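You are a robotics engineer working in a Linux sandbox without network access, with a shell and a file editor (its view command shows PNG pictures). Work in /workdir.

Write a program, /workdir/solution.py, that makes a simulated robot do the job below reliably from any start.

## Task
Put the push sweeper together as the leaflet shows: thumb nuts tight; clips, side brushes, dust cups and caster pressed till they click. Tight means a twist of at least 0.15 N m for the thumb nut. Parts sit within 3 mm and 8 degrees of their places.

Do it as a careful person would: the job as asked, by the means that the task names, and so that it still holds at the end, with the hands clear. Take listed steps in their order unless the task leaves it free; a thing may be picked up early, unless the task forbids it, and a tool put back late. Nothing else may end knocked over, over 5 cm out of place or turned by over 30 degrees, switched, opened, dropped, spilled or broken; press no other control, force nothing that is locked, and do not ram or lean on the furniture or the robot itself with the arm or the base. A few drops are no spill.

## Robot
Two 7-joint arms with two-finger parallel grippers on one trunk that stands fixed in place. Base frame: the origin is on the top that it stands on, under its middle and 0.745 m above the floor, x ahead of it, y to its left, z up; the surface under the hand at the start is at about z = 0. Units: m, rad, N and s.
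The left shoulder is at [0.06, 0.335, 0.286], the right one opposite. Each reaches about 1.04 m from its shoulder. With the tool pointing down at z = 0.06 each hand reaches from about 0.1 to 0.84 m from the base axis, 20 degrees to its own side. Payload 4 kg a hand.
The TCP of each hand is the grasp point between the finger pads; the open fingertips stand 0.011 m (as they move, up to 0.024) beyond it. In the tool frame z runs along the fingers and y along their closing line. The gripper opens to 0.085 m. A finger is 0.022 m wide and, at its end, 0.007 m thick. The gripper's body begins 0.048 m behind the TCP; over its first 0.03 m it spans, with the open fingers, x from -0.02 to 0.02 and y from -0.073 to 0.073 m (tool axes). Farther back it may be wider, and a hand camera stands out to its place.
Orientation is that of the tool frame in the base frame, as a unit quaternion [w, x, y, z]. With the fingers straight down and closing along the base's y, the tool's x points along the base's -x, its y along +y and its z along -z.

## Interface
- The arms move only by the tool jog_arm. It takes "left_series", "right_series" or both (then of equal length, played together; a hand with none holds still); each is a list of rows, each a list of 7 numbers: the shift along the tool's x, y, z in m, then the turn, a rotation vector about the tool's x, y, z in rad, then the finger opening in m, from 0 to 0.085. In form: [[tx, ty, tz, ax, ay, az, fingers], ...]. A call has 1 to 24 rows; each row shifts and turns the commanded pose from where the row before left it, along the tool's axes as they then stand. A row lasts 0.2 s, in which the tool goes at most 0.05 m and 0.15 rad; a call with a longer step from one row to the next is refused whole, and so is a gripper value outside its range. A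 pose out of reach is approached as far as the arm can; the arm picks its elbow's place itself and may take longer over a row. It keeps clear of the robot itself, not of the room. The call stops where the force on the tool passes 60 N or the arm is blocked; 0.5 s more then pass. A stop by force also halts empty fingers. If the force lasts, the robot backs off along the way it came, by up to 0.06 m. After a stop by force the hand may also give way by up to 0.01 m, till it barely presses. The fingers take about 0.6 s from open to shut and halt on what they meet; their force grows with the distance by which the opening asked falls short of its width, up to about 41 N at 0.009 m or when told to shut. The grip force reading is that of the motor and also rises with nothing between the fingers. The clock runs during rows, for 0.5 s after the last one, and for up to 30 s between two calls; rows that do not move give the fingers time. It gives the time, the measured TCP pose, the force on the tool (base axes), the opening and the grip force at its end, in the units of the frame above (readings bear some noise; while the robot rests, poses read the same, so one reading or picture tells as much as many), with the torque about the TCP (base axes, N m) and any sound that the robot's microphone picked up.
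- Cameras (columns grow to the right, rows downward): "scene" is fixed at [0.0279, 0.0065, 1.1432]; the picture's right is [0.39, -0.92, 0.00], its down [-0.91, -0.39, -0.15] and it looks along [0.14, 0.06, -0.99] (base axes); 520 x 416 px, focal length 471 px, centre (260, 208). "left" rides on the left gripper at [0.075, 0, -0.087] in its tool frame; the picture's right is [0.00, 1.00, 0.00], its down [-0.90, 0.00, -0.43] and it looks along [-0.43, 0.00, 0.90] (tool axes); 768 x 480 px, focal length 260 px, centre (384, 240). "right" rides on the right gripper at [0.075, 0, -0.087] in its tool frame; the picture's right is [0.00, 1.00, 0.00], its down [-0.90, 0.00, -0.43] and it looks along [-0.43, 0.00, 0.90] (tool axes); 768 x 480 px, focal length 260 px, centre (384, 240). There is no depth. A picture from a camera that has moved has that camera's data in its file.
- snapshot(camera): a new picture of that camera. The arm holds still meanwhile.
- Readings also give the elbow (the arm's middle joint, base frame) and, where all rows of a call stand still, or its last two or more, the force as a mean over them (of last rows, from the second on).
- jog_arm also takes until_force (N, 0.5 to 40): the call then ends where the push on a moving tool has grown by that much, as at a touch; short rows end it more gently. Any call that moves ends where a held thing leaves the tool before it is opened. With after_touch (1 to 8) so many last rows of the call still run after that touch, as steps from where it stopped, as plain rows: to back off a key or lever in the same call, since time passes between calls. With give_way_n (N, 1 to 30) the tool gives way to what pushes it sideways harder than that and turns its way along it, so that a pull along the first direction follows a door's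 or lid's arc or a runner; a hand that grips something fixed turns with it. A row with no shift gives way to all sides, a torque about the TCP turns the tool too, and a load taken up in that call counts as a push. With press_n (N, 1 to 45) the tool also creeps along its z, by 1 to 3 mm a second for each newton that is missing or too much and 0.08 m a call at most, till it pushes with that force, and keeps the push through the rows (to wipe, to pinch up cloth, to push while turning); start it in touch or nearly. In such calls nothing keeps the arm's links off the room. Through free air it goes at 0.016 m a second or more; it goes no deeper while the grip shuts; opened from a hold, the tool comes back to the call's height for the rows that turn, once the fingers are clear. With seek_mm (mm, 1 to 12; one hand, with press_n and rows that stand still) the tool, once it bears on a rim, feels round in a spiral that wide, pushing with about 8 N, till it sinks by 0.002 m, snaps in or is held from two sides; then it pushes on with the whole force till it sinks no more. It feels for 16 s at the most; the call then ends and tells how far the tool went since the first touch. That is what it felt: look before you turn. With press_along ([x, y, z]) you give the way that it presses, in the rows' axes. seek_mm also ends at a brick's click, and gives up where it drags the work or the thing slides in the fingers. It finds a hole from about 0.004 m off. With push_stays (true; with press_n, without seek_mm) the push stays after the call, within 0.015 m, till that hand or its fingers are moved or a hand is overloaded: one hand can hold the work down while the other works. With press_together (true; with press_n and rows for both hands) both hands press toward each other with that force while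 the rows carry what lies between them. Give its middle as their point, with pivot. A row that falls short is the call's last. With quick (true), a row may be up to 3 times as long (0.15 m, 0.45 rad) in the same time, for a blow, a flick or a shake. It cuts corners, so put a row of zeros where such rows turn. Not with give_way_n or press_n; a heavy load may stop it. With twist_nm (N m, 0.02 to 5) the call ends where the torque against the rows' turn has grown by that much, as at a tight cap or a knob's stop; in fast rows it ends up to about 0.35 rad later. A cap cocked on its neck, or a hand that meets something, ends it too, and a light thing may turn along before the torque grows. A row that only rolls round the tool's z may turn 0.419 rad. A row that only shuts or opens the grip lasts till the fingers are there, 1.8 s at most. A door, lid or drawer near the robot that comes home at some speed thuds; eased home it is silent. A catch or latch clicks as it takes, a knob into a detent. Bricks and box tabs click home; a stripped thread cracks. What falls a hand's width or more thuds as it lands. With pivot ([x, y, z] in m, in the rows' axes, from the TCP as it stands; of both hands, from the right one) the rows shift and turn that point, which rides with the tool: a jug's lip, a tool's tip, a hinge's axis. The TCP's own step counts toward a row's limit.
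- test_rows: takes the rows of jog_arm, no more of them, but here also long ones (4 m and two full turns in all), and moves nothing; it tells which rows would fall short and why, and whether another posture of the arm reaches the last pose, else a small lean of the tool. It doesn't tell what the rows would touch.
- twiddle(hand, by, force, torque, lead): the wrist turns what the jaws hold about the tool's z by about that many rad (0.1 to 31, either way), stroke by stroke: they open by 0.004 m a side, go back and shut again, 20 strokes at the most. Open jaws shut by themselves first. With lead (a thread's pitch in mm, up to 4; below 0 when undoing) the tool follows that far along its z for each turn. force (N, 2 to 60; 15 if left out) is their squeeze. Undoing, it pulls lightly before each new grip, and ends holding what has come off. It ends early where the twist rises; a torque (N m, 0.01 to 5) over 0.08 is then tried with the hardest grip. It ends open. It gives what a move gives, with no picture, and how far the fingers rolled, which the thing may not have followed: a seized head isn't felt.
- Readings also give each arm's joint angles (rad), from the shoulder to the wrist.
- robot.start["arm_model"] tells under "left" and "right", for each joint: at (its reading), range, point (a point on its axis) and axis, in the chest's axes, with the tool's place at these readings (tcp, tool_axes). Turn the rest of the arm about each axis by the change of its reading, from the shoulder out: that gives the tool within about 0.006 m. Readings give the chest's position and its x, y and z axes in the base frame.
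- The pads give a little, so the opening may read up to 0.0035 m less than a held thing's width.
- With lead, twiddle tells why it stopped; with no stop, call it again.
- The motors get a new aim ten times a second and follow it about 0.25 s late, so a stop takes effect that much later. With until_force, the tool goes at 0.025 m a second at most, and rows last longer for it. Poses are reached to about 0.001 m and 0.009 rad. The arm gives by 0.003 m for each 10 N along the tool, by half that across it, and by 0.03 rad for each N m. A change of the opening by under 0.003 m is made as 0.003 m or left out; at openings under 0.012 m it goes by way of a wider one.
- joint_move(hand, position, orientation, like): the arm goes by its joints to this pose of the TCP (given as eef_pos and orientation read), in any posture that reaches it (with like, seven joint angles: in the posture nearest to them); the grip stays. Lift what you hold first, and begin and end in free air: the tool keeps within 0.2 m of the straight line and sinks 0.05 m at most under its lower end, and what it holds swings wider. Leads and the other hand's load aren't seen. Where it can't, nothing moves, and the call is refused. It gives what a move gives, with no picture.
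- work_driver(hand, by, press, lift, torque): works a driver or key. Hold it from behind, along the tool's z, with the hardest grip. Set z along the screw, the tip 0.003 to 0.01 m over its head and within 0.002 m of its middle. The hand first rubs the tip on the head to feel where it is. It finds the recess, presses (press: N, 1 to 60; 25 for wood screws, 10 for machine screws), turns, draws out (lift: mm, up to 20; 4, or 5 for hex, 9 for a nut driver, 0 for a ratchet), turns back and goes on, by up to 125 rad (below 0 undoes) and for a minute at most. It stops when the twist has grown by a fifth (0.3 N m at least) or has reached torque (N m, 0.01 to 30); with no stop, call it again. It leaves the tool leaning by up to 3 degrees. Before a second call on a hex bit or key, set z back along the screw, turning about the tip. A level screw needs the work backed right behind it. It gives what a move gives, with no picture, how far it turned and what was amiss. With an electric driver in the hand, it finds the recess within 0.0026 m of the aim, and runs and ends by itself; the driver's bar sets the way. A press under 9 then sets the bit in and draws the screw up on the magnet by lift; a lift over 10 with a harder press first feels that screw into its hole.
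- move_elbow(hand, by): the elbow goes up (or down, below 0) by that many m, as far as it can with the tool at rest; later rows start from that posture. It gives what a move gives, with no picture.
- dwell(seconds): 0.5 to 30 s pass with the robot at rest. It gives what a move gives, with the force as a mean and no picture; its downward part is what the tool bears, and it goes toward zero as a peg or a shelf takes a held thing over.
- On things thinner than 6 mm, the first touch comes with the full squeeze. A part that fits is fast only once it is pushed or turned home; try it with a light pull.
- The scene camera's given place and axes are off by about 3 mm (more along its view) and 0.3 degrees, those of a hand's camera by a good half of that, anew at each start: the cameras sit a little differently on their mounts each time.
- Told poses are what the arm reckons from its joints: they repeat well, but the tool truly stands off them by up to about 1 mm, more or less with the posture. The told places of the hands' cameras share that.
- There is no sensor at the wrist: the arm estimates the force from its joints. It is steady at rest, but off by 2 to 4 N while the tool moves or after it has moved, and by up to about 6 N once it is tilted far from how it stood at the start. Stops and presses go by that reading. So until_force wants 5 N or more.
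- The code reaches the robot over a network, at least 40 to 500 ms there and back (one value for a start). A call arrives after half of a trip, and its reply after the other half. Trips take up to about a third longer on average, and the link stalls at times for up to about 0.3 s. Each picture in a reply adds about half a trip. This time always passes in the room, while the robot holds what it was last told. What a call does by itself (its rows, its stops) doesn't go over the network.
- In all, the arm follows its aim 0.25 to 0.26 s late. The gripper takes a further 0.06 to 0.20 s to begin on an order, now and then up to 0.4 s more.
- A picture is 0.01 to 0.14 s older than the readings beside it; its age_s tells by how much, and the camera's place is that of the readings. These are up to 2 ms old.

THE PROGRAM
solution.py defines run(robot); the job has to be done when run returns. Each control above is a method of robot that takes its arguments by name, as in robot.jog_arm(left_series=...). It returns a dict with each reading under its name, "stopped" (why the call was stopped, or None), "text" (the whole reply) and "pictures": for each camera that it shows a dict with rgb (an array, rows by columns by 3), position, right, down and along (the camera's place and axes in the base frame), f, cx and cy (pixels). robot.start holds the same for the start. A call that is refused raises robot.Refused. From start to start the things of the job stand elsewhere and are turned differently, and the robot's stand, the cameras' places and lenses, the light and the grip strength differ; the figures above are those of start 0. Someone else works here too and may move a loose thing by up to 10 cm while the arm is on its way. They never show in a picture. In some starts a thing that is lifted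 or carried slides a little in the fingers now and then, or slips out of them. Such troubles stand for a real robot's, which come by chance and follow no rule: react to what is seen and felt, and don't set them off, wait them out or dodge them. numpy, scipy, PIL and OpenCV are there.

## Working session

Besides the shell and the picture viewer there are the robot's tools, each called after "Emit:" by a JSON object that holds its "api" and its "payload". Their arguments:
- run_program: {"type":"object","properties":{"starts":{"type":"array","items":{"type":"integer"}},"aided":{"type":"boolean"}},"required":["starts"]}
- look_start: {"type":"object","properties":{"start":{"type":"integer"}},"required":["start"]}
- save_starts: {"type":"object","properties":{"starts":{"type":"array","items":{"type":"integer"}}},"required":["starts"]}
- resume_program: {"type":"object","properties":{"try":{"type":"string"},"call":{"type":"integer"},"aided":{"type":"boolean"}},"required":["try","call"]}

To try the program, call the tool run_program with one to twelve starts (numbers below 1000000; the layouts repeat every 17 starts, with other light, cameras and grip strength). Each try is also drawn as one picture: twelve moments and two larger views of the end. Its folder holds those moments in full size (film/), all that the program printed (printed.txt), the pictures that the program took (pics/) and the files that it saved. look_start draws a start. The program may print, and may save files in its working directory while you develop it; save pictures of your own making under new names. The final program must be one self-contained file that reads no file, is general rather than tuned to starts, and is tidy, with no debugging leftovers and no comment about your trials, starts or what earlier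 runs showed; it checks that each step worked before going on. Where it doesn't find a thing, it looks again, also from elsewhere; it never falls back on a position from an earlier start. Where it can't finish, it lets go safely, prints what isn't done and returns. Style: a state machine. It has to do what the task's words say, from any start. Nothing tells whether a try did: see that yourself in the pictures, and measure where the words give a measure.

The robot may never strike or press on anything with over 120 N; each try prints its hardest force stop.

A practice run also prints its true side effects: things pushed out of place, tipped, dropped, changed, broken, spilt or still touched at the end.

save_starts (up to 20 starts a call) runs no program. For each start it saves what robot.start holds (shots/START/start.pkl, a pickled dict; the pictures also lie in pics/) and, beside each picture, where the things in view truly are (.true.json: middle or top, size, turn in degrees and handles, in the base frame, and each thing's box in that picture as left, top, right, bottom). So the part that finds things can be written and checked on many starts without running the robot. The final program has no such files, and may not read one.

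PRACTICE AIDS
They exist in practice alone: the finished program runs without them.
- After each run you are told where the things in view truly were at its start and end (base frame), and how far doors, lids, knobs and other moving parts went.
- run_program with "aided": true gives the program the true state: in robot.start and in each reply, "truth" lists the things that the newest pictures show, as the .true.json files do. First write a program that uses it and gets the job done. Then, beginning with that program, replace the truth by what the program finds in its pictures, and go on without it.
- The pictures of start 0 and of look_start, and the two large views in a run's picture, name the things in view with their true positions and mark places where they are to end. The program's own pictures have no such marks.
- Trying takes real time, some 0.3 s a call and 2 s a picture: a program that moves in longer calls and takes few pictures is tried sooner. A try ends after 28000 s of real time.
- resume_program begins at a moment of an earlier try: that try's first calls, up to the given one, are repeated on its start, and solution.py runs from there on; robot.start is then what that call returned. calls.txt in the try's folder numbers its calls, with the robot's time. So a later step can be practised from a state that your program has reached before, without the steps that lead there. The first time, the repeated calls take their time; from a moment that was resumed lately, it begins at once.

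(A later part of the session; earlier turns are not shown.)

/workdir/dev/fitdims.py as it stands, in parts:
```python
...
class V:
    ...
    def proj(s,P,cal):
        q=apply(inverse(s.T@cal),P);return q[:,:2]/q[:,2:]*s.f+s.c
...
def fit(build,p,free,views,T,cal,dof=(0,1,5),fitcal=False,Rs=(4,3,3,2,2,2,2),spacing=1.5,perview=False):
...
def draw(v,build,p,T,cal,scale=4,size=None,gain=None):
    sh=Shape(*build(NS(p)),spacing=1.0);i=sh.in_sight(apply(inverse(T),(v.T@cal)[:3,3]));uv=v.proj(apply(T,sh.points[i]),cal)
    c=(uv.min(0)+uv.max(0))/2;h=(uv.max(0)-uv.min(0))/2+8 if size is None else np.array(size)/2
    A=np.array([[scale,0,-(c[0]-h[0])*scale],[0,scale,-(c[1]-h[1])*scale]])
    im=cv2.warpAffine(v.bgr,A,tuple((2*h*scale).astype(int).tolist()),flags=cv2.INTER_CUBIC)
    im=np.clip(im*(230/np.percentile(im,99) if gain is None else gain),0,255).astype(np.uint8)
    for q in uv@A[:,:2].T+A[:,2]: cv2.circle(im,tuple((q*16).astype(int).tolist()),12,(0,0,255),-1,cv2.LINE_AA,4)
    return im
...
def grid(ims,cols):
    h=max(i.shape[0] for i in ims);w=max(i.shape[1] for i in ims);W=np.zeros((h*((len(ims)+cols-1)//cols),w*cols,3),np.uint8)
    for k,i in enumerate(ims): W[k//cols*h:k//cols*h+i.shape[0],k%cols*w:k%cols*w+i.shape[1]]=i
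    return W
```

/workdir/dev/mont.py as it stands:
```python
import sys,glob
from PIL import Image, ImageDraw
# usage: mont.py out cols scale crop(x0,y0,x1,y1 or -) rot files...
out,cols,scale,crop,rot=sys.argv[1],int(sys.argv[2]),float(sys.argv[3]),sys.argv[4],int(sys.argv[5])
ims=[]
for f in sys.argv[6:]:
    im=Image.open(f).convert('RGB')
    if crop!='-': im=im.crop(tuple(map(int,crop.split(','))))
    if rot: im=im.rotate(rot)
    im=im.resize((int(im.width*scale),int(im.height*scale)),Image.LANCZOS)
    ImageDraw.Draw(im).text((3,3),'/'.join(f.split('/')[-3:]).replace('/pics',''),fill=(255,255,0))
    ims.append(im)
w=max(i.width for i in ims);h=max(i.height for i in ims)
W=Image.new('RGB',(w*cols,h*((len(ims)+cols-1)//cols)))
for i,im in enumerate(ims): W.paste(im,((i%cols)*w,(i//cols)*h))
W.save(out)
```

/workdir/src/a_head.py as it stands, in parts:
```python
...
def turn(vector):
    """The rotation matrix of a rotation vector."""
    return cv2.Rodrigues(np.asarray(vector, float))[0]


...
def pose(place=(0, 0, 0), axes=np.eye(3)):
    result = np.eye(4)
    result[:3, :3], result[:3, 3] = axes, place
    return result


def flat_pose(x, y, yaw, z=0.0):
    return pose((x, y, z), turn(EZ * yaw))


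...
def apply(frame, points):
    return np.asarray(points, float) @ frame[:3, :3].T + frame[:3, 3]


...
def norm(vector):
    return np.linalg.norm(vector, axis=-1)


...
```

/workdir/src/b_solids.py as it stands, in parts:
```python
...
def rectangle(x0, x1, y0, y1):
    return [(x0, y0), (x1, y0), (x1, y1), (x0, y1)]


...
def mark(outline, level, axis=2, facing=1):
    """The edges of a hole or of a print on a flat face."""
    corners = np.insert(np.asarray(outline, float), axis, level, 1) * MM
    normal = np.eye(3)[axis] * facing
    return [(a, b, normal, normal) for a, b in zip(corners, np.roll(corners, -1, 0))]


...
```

View /workdir/v/a.png

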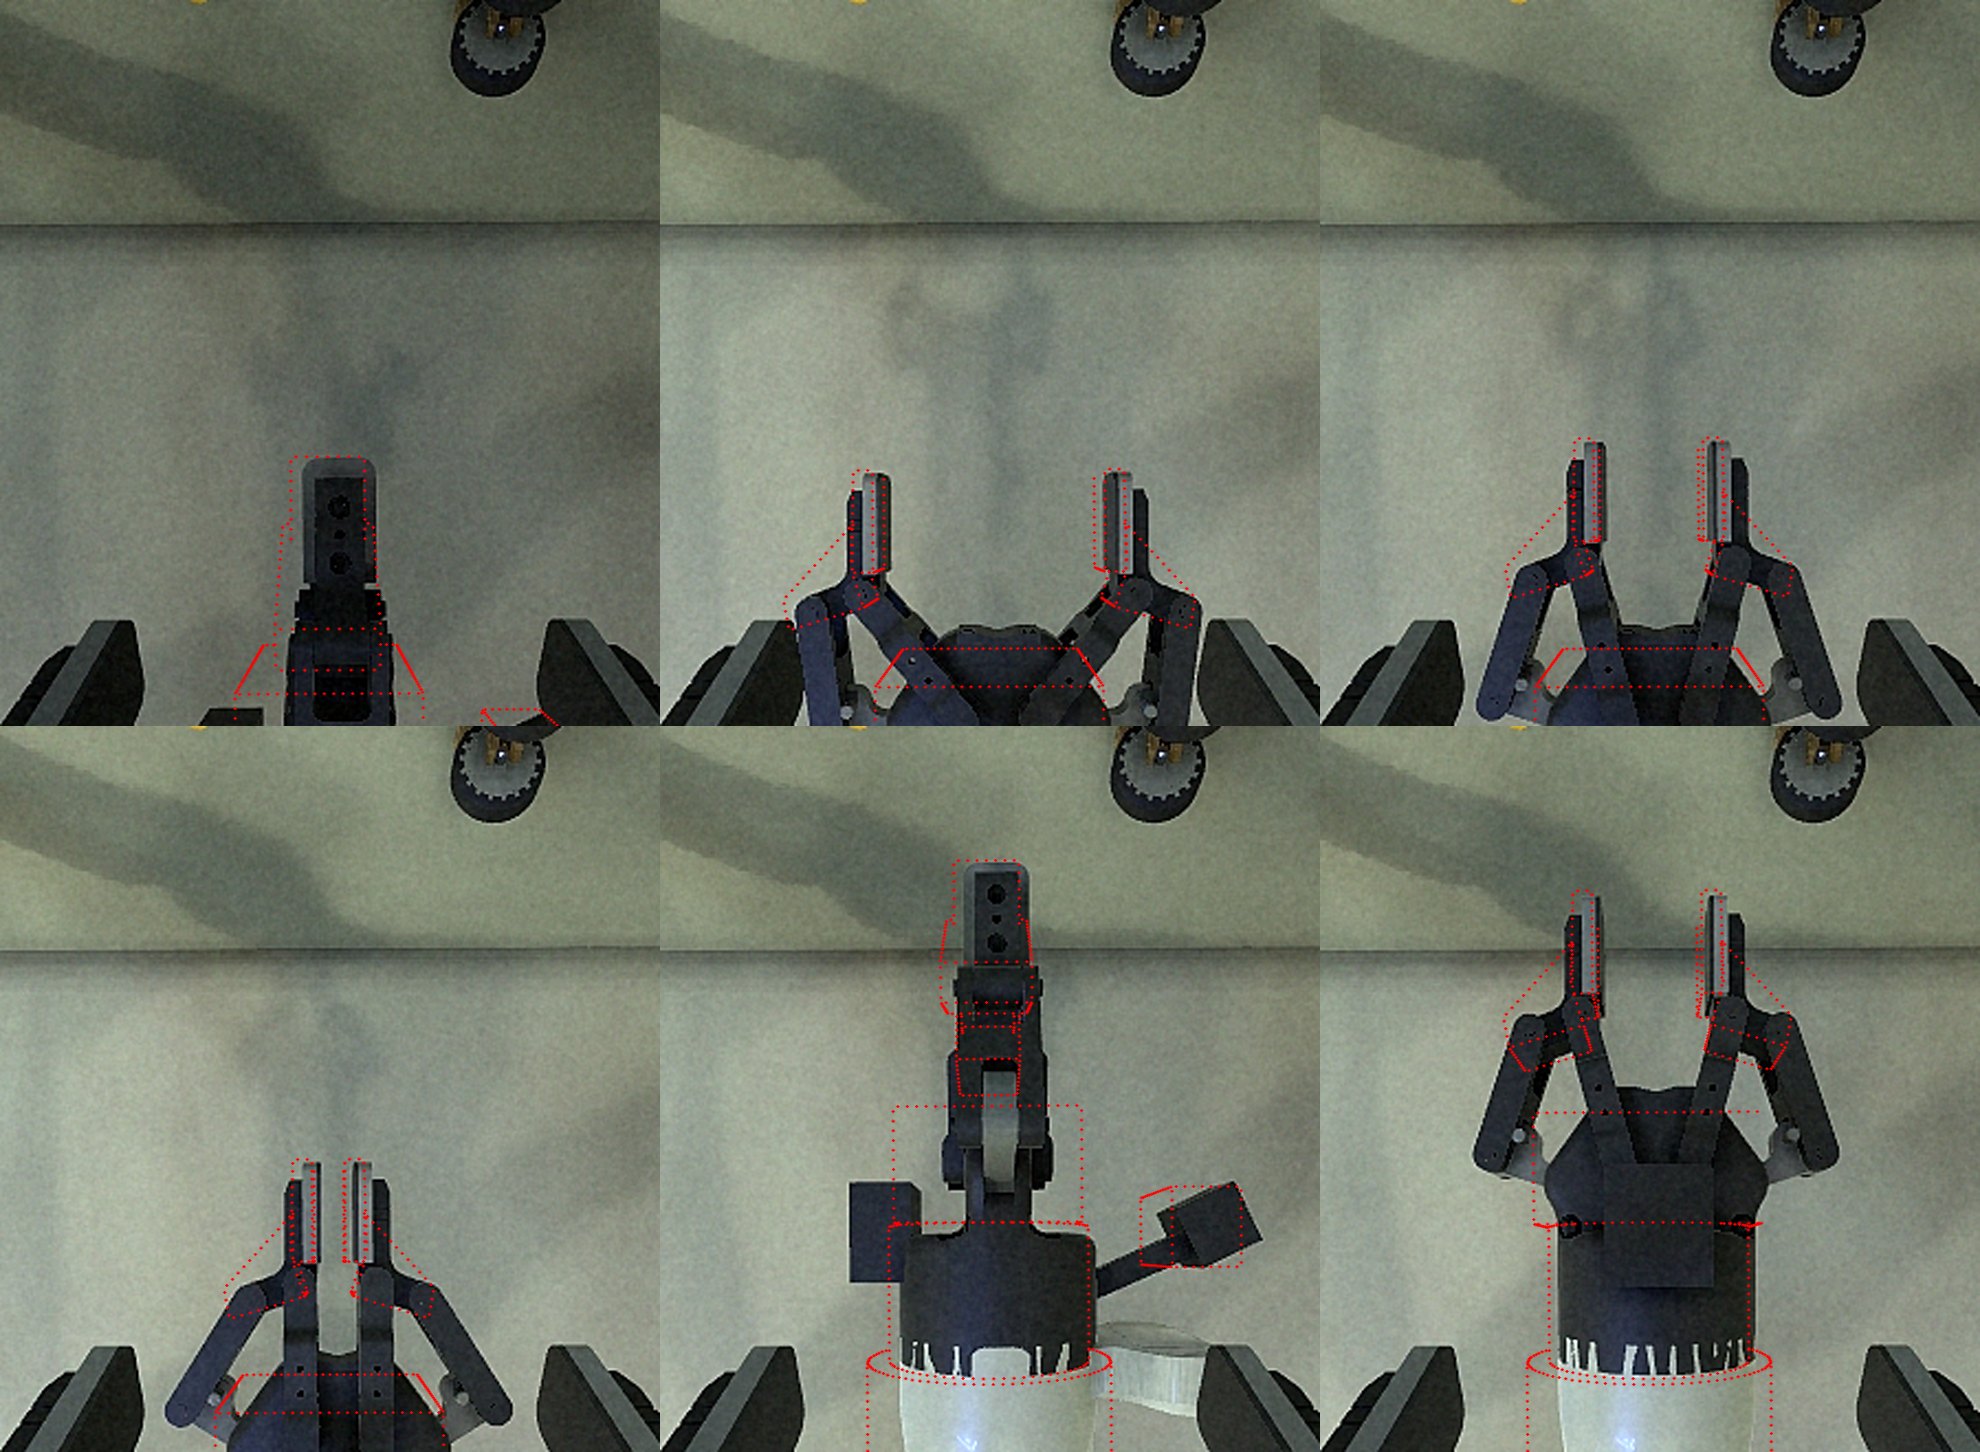

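```bash
cd /workdir
python - <<'EOF'
import json,glob,numpy as np,pickle,math
for s in range(17):
    th={}
    for f in glob.glob(f'shots/{s}/pics/*.true.json'):
        for t in json.load(open(f))['things']: th[(t['name'],tuple(t['centre']))]=t
    g=lambda n:[t for k,t in th.items() if k[0]==n]
    sh=g('sweeper shell')[0];c=np.array(sh['centre'][:2]);a=math.radians(sh['yaw']+90);R=np.array([[math.cos(a),-math.sin(a)],[math.sin(a),math.cos(a)]])
    P=np.array([(61,86),(-19,112),(-69,64),(-69,0),(61,0),(-69,-64),(-19,-112),(61,-86)])*1e-3@R.T+c
    dl=np.linalg.norm(P-[0.06,0.335],axis=1);dr=np.linalg.norm(P-[0.06,-0.335],axis=1)
    st=pickle.load(open(f'shots/{s}/start.pkl','rb'))
    print(s,len(th),c,sh['yaw']+90,'L',dl.min().round(2),dl.max().round(2),'R',dr.min().round(2),dr.max().round(2),'cov',[(t['centre'][:2],t['yaw']+90) for t in g('gear cover')],'rol',[(t['centre'][:2],t['yaw']+90) for t in g('brush roller')],np.round(st['left_eef_pos'],2),np.round(st['right_eef_pos'],2))
print(open('runs/009_start0/pics/011_right.json').read()); print(st['pictures']['left'].keys(), {k:v for k,v in st['pictures']['left'].items() if k!='rgb'})
print(set(t['name'] for s in range(17) for f in glob.glob(f'shots/{s}/pics/*.true.json') for t in json.load(open(f))['things']))
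EOF
python dev/mont.py v/a.png 3 0.85 - 0 runs/009_start0/pics/{022,035,044,049,053,016}_right.png
```

```text
0 16 [0.304 0.04 ] 0.0 L 0.29 0.49 R 0.35 0.55 cov [([0.452, 0.047], -6.0)] rol [([0.45, -0.171], 2.0)] [0.42 0.19 0.33] [ 0.41 -0.2   0.34]
1 16 [ 0.304 -0.167] 2.0 L 0.45 0.66 R 0.2 0.4 cov [([0.451, -0.152], -1.0)] rol [([0.453, -0.37], 2.0)] [ 0.54 -0.01  0.3 ] [ 0.37 -0.39  0.33]
2 16 [0.304 0.146] 0.0 L 0.22 0.41 R 0.43 0.64 cov [([0.45, 0.143], 1.0)] rol [([0.451, -0.089], 0.0)] [0.38 0.26 0.33] [ 0.37 -0.06  0.3 ]
3 16 [ 0.296 -0.054] -2.0 L 0.35 0.56 R 0.27 0.47 cov [([0.45, -0.05], 0.0)] rol [([0.451, -0.289], 0.0)] [0.37 0.08 0.33] [ 0.46 -0.29  0.33]
4 16 [ 0.268 -0.048] 3.0 L 0.33 0.54 R 0.26 0.46 cov [([0.46, -0.071], -4.0)] rol [([0.451, -0.289], 0.0)] [0.46 0.05 0.24] [ 0.46 -0.47  0.27]
5 16 [0.294 0.05 ] 0.0 L 0.28 0.47 R 0.35 0.56 cov [([0.448, 0.078], -1.0)] rol [([0.449, -0.178], -5.0)] [0.43 0.16 0.27] [ 0.43 -0.15  0.31]
6 16 [ 0.249 -0.13 ] 42.0 L 0.4 0.61 R 0.21 0.36 cov [([0.369, -0.018], 45.0)] rol [([0.534, -0.169], 45.0)] [0.54 0.07 0.35] [ 0.42 -0.43  0.33]
7 16 [0.25  0.113] -1.0 L 0.2 0.4 R 0.38 0.59 cov [([0.4, 0.1], 0.0)] rol [([0.392, -0.124], 2.0)] [0.42 0.18 0.3 ] [ 0.46 -0.28  0.25]
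8 16 [0.244 0.1  ] 0.0 L 0.21 0.4 R 0.36 0.58 cov [([0.387, 0.099], 1.0)] rol [([0.401, -0.139], 0.0)] [0.43 0.15 0.3 ] [ 0.49 -0.23  0.31]
9 16 [ 0.297 -0.055] 1.0 L 0.35 0.56 R 0.27 0.47 cov [([0.45, -0.05], 0.0)] rol [([0.439, -0.269], 0.0)] [0.54 0.03 0.32] [ 0.48 -0.41  0.31]
10 16 [ 0.294 -0.15 ] 0.0 L 0.43 0.64 R 0.2 0.4 cov [([0.443, -0.068], 1.0)] rol [([0.436, -0.363], -2.0)] [0.54 0.02 0.33] [ 0.41 -0.53  0.29]
11 16 [ 0.244 -0.1  ] 0.0 L 0.36 0.58 R 0.21 0.4 cov [([0.387, -0.105], 1.0)] rol [([0.399, -0.338], 1.0)] [ 0.54 -0.02  0.33] [ 0.42 -0.62  0.3 ]
12 16 [ 0.289 -0.072] 0.0 L 0.36 0.57 R 0.26 0.45 cov [([0.457, 0.069], -5.0)] rol [([0.461, -0.268], -4.0)] [0.46 0.03 0.25] [ 0.55 -0.43  0.27]
13 16 [0.258 0.137] 0.0 L 0.19 0.38 R 0.4 0.62 cov [([0.42, 0.141], -13.0)] rol [([0.431, -0.123], 6.0)] [0.4  0.37 0.33] [ 0.45 -0.08  0.34]
14 16 [ 0.303 -0.136] 0.0 L 0.42 0.63 R 0.22 0.42 cov [([0.463, -0.148], 1.0)] rol [([0.458, -0.358], -4.0)] [ 0.37 -0.04  0.27] [ 0.47 -0.46  0.24]
15 16 [ 0.29  -0.252] 3.0 L 0.52 0.73 R 0.17 0.33 cov [([0.448, -0.252], -3.0)] rol [([0.441, -0.504], 5.0)] [ 0.37 -0.04  0.25] [ 0.5  -0.51  0.26]
16 16 [ 0.3   -0.144] -1.0 L 0.43 0.64 R 0.21 0.41 cov [([0.451, -0.125], -4.0)] rol [([0.458, -0.393], -1.0)] [ 0.54 -0.03  0.29] [ 0.44 -0.57  0.27]
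{"position": [0.4354, -0.22, 0.3867], "right": [0.0004, -1.0, 0.0038], "down": [-0.9017, 0.0013, 0.4325], "along": [-0.4325, -0.0037, -0.9017], "f": 260.0, "cx": 384.0, "cy": 240.0, "age_s": 0.023}
dict_keys(['position', 'right', 'down', 'along', 'f', 'cx', 'cy', 'age_s', 'rgb']) {'position': array([ 0.4674, -0.0279,  0.375 ]), 'right': array([0.0034, 1.    , 0.0029]), 'down': array([ 0.9033, -0.0042,  0.4289]), 'along': array([ 0.4289,  0.0011, -0.9033]), 'f': 260.0, 'cx': 384.0, 'cy': 240.0, 'age_s': 0.107}
{'leaflet', 'dust cup', 'lint comb', 'ball caster', 'thumb nut', 'large gear', 'brush roller', 'axle clip', 'sweeper wheel', 'side brush', 'gear cover', 'small gear', 'middle gear', 'sweeper shell'}
```

View /workdir/v/a.png

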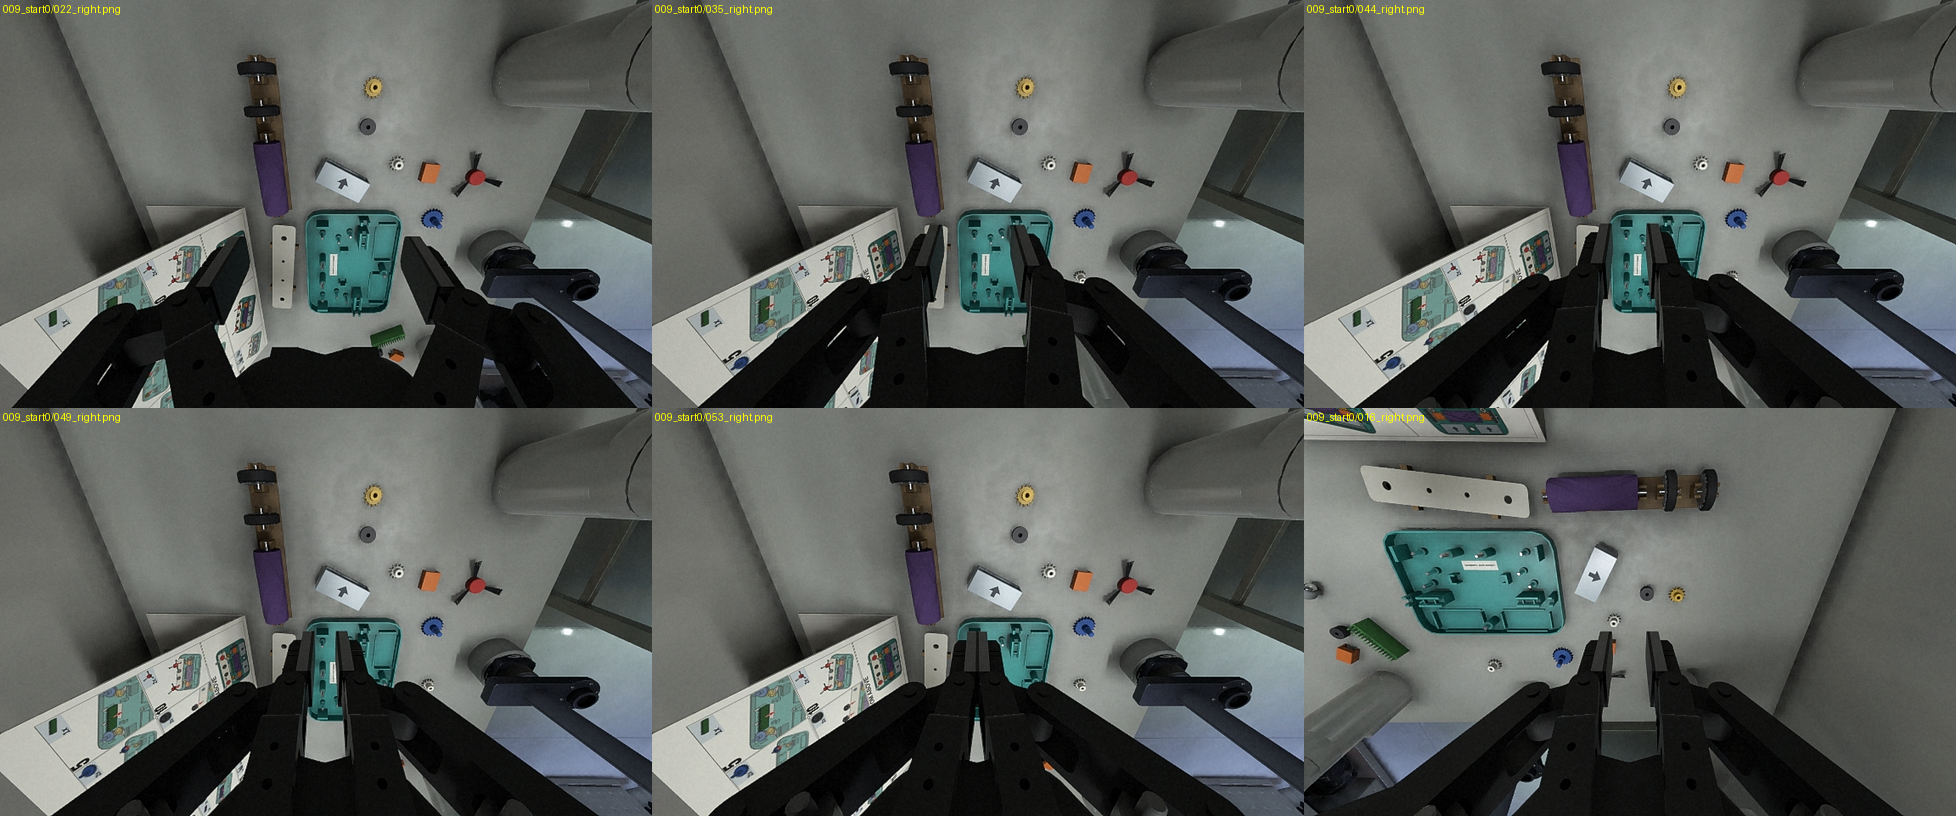

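```bash
cd /workdir/dev; python - <<'EOF'
from fitdims import *
import pickle
for s in range(17):
    for f in glob.glob(f'../shots/{s}/pics/*.true.json'):
        for t in json.load(open(f))['things']:
            if t['name'] in('leaflet','ball caster'): print(s,f[-20:],t)
cal=pickle.load(open('cal.pkl','rb'));print(type(cal),cal if not isinstance(cal,dict) else cal.keys())
print(open('m3.py').read()[:1500])
# rectify leaflet
v=V('../start0/pics/000_left.png'); v=V('../shots/0/pics/000_left.png')
from scipy.optimize import least_squares
uv=np.array([(205,229),(456,229),(507,455),(138,455)],float)
EOF
```

```text
12 /000_scene.true.json {'name': 'ball caster', 'centre': [0.38, 0.123, 0.011], 'size': [0.023, 0.022, 0.027], 'yaw': -168.0, 'tilt': 90, 'foot_top_z': [0.0, 0.022]}
12 /000_scene.true.json {'name': 'leaflet', 'centre': [0.613, -0.056, 0.133], 'size': [0.42, 0.193, 0.265], 'yaw': -89.0, 'tilt': 0, 'foot_top_z': [0.0, 0.265], 'box': [193, 171, 274, 232]}
12 /000_right.true.json {'name': 'ball caster', 'centre': [0.38, 0.123, 0.011], 'size': [0.023, 0.022, 0.027], 'yaw': -168.0, 'tilt': 90, 'foot_top_z': [0.0, 0.022]}
12 /000_right.true.json {'name': 'leaflet', 'centre': [0.613, -0.056, 0.133], 'size': [0.42, 0.193, 0.265], 'yaw': -89.0, 'tilt': 0, 'foot_top_z': [0.0, 0.265], 'box': [485, 151, 768, 452]}
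12 s/000_left.true.json {'name': 'ball caster', 'centre': [0.38, 0.123, 0.011], 'size': [0.023, 0.022, 0.027], 'yaw': -168.0, 'tilt': 90, 'foot_top_z': [0.0, 0.022], 'box': [458, 102, 485, 128]}
12 s/000_left.true.json {'name': 'leaflet', 'centre': [0.613, -0.056, 0.133], 'size': [0.42, 0.193, 0.265], 'yaw': -89.0, 'tilt': 0, 'foot_top_z': [0.0, 0.265], 'box': [35, 221, 515, 480]}
<class 'tuple'> (array([[ 1.,  0.,  0., -0.],
       [-0.,  1., -0., -0.],
       [-0.,  0.,  1., -0.],
       [ 0.,  0.,  0.,  1.]]), array([[ 1.,  0.,  0., -0.],
       [-0.,  1.,  0., -0.],
       [-0., -0.,  1., -0.],
       [ 0.,  0.,  0.,  1.]]), array([[ 1., -0.,  0., -0.],
       [ 0.,  1., -0., -0.],
       [-0.,  0.,  1., -0.],
       [ 0.,  0.,  0.,  1.]]))
from fitdims import *
import pickle
ps,Ts,c0=pickle.load(open('dev/shell.pkl','rb'));cl,cr,c0=pickle.load(open('dev/cal.pkl','rb'))
L=[V(f) for f in sorted(glob.glob('runs/006_start34/pics/*_left.png'))[1:]]
R=[V(f) for f in sorted(glob.glob('runs/006_start34/pics/*_right.png'))[1:]]
L4=[V(f) for f in sorted(glob.glob('runs/004_start0/pics/*_left.png'))[10:]]
rad=math.radians
p,T,cr=fit(cup,dict(CUP,a0=-10.8,a1=-1.3,a2=10.7,aw=3.65,ah=10.7,m0=7.5,m1=31.5),['x','y'],R[3:],flat_pose(.3292,-.1637,rad(-117.5)),cr,fitcal=True,Rs=(3,2,2,2))
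ims=[]
def go(nm,b,P,T,vs,cal,dof=(0,1,5),span=None,dmax=0.2,size=90,fixed=(),show=(0,1),R0=(7,5,3)):
    vs=near(vs,apply(T,Shape(*b(NS(P))).centre),dmax);print(nm,len(vs))
    if span: T,_=bestyaw(b,P,vs,T,cal,span,40)
    _,T,_=fit(b,P,[],vs,T,cal,dof=dof,Rs=R0)
    p,T,_=fit(b,P,[k for k in P if k!='n' and k not in fixed],vs,T,cal,dof=dof,Rs=(4,3,3,2,2,2),spacing=1)
    vs.sort(key=lambda v:-v.gain)
    ims.extend(draw(vs[k],b,p,T,cal,360/size,(size,size)) for k in show)
c=np.array([.22,.547,0])-turn(EZ*rad(124))@[0,0,0]
from tri import tri,cam
# hub and caster by triangulation of hand-picked pixels
def px(f,X,Y): return (cam(f'runs/006_start34/pics/{f}_left.json'),640-X/0.95-0.5,340-Y/0.95-0.5)
hub=tri([px('077',1212-950,678-570),px('079',1670-1425,690-570),px('082',220,955-855)]);print(hub*1000)
foot=tri([px('069',1608-1425,460-285),px('071',160,670-570),px('064',787-475,362-285)]);ball=tri([px('069',1652-1425,457-285),px('071',181,697-570
```

```bash
cd /workdir/dev; cat > m4.py <<'EOF'
from fitdims import *
def leaf(p):
    # sheet in its own frame: z normal (toward robot/up), x up the slope, y left
    M=[mark(rectangle(p.g0,p.g3,-p.gy,p.gy),0)]
    def line(a,b): return [(np.array([*a,0])*MM,np.array([*b,0])*MM,EZ,EZ)]
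    for g in (p.g1,p.g2): M.append(line((g,-p.gy),(g,p.gy)))
    for k in (-3,-1,1,3): M.append(line((p.g1,k*p.gy/5),(p.g3,k*p.gy/5)))
    return [box(0,p.L,-p.W,p.W,-1,0)],M
T=flat_pose(0.613,-0.056,math.radians(1))@pose((-0.0965,0,0),turn(-EY*math.radians(60)))
vs=[V('../shots/12/pics/000_left.png'),V('../shots/12/pics/000_right.png')]
P=dict(L=306,W=217,g0=8,g1=104,g2=186,g3=270,gy=208)
ims=[draw(v,leaf,P,T,np.eye(4),1.5,(640,480)) for v in vs]
p,T,_=fit(leaf,P,[],vs,T,np.eye(4),dof=(0,1,5),Rs=(10,8,5,3),spacing=5)
p,T,_=fit(leaf,P,list(P),vs,T,np.eye(4),dof=(0,1,5),Rs=(6,5,4,3,2,2),spacing=5)
ims+=[draw(v,leaf,p,T,np.eye(4),1.5,(640,480)) for v in vs]
cv2.imwrite('../v/a.png',grid(ims,2))
EOF
python m4.py
```

```text
rms 0.453 inl 0.26 T [513.84 -55.97   0.  ] [  0.84 -60.     1.46] cal [0. 0. 0.] [0. 0. 0.]

rms 0.268 inl 0.45 T [514.9  -55.48   0.  ] [  0.73 -60.     1.26] cal [0. 0. 0.] [0. 0. 0.]
L=304.34?, W=213.37, g0=6.83?, g1=101.60?, g2=186.20, g3=270.93?, gy=208.34
```

View /workdir/v/a.png

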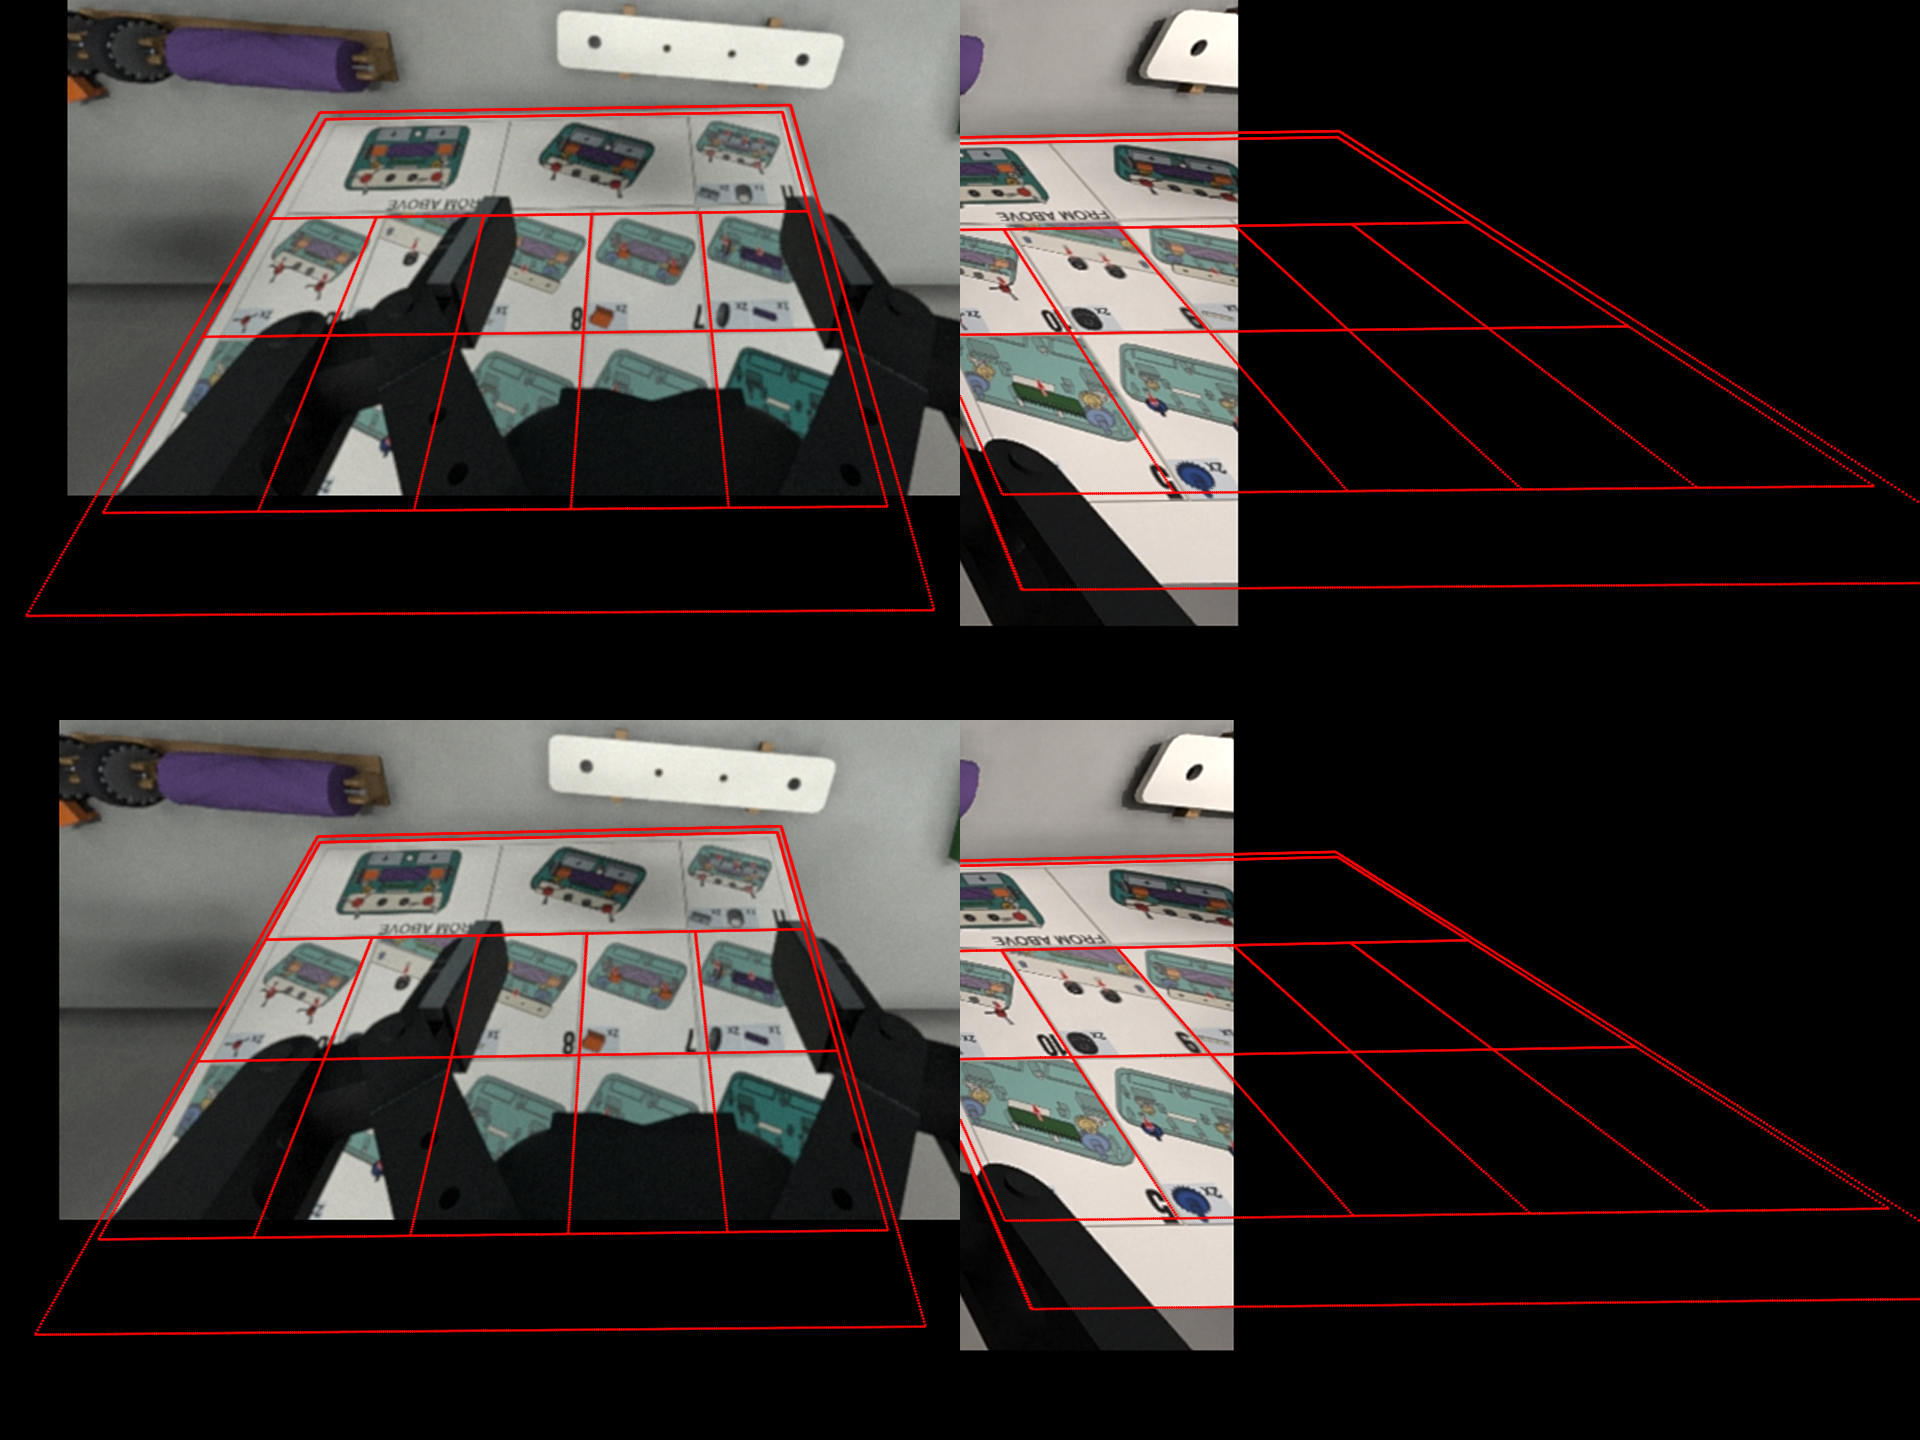

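```bash
cd /workdir/dev; cat >> m4.py <<'EOF'
ims=[]
def rect(v,T):
    g=np.mgrid[330:-20:-1,240:-240:-1].transpose(1,2,0).astype(float)
    P=apply(T,np.c_[g.reshape(-1,2),np.zeros(g.size//2)]*MM);uv=v.proj(P,np.eye(4)).reshape(g.shape).astype(np.float32)
    im=cv2.resize(cv2.remap(v.bgr,uv[...,0],uv[...,1],cv2.INTER_LINEAR),None,fx=2,fy=2)
    for a in range(0,330,20): cv2.putText(im,str(a),(0,(330-a)*2+4),0,0.4,(0,0,255)); cv2.line(im,(25,(330-a)*2),(45,(330-a)*2),(0,0,255))
    for a in range(-220,240,20): cv2.putText(im,str(a),((240-a)*2-12,12),0,0.35,(0,0,255)); cv2.line(im,((240-a)*2,15),((240-a)*2,35),(0,0,255))
    return im
v=V('../shots/11/pics/000_scene.png') if 0 else None
cv2.imwrite('../v/a.png',grid([rect(v,T) for v in vs],2))
EOF
python m4.py >/dev/null
```

```text
(no output)
```

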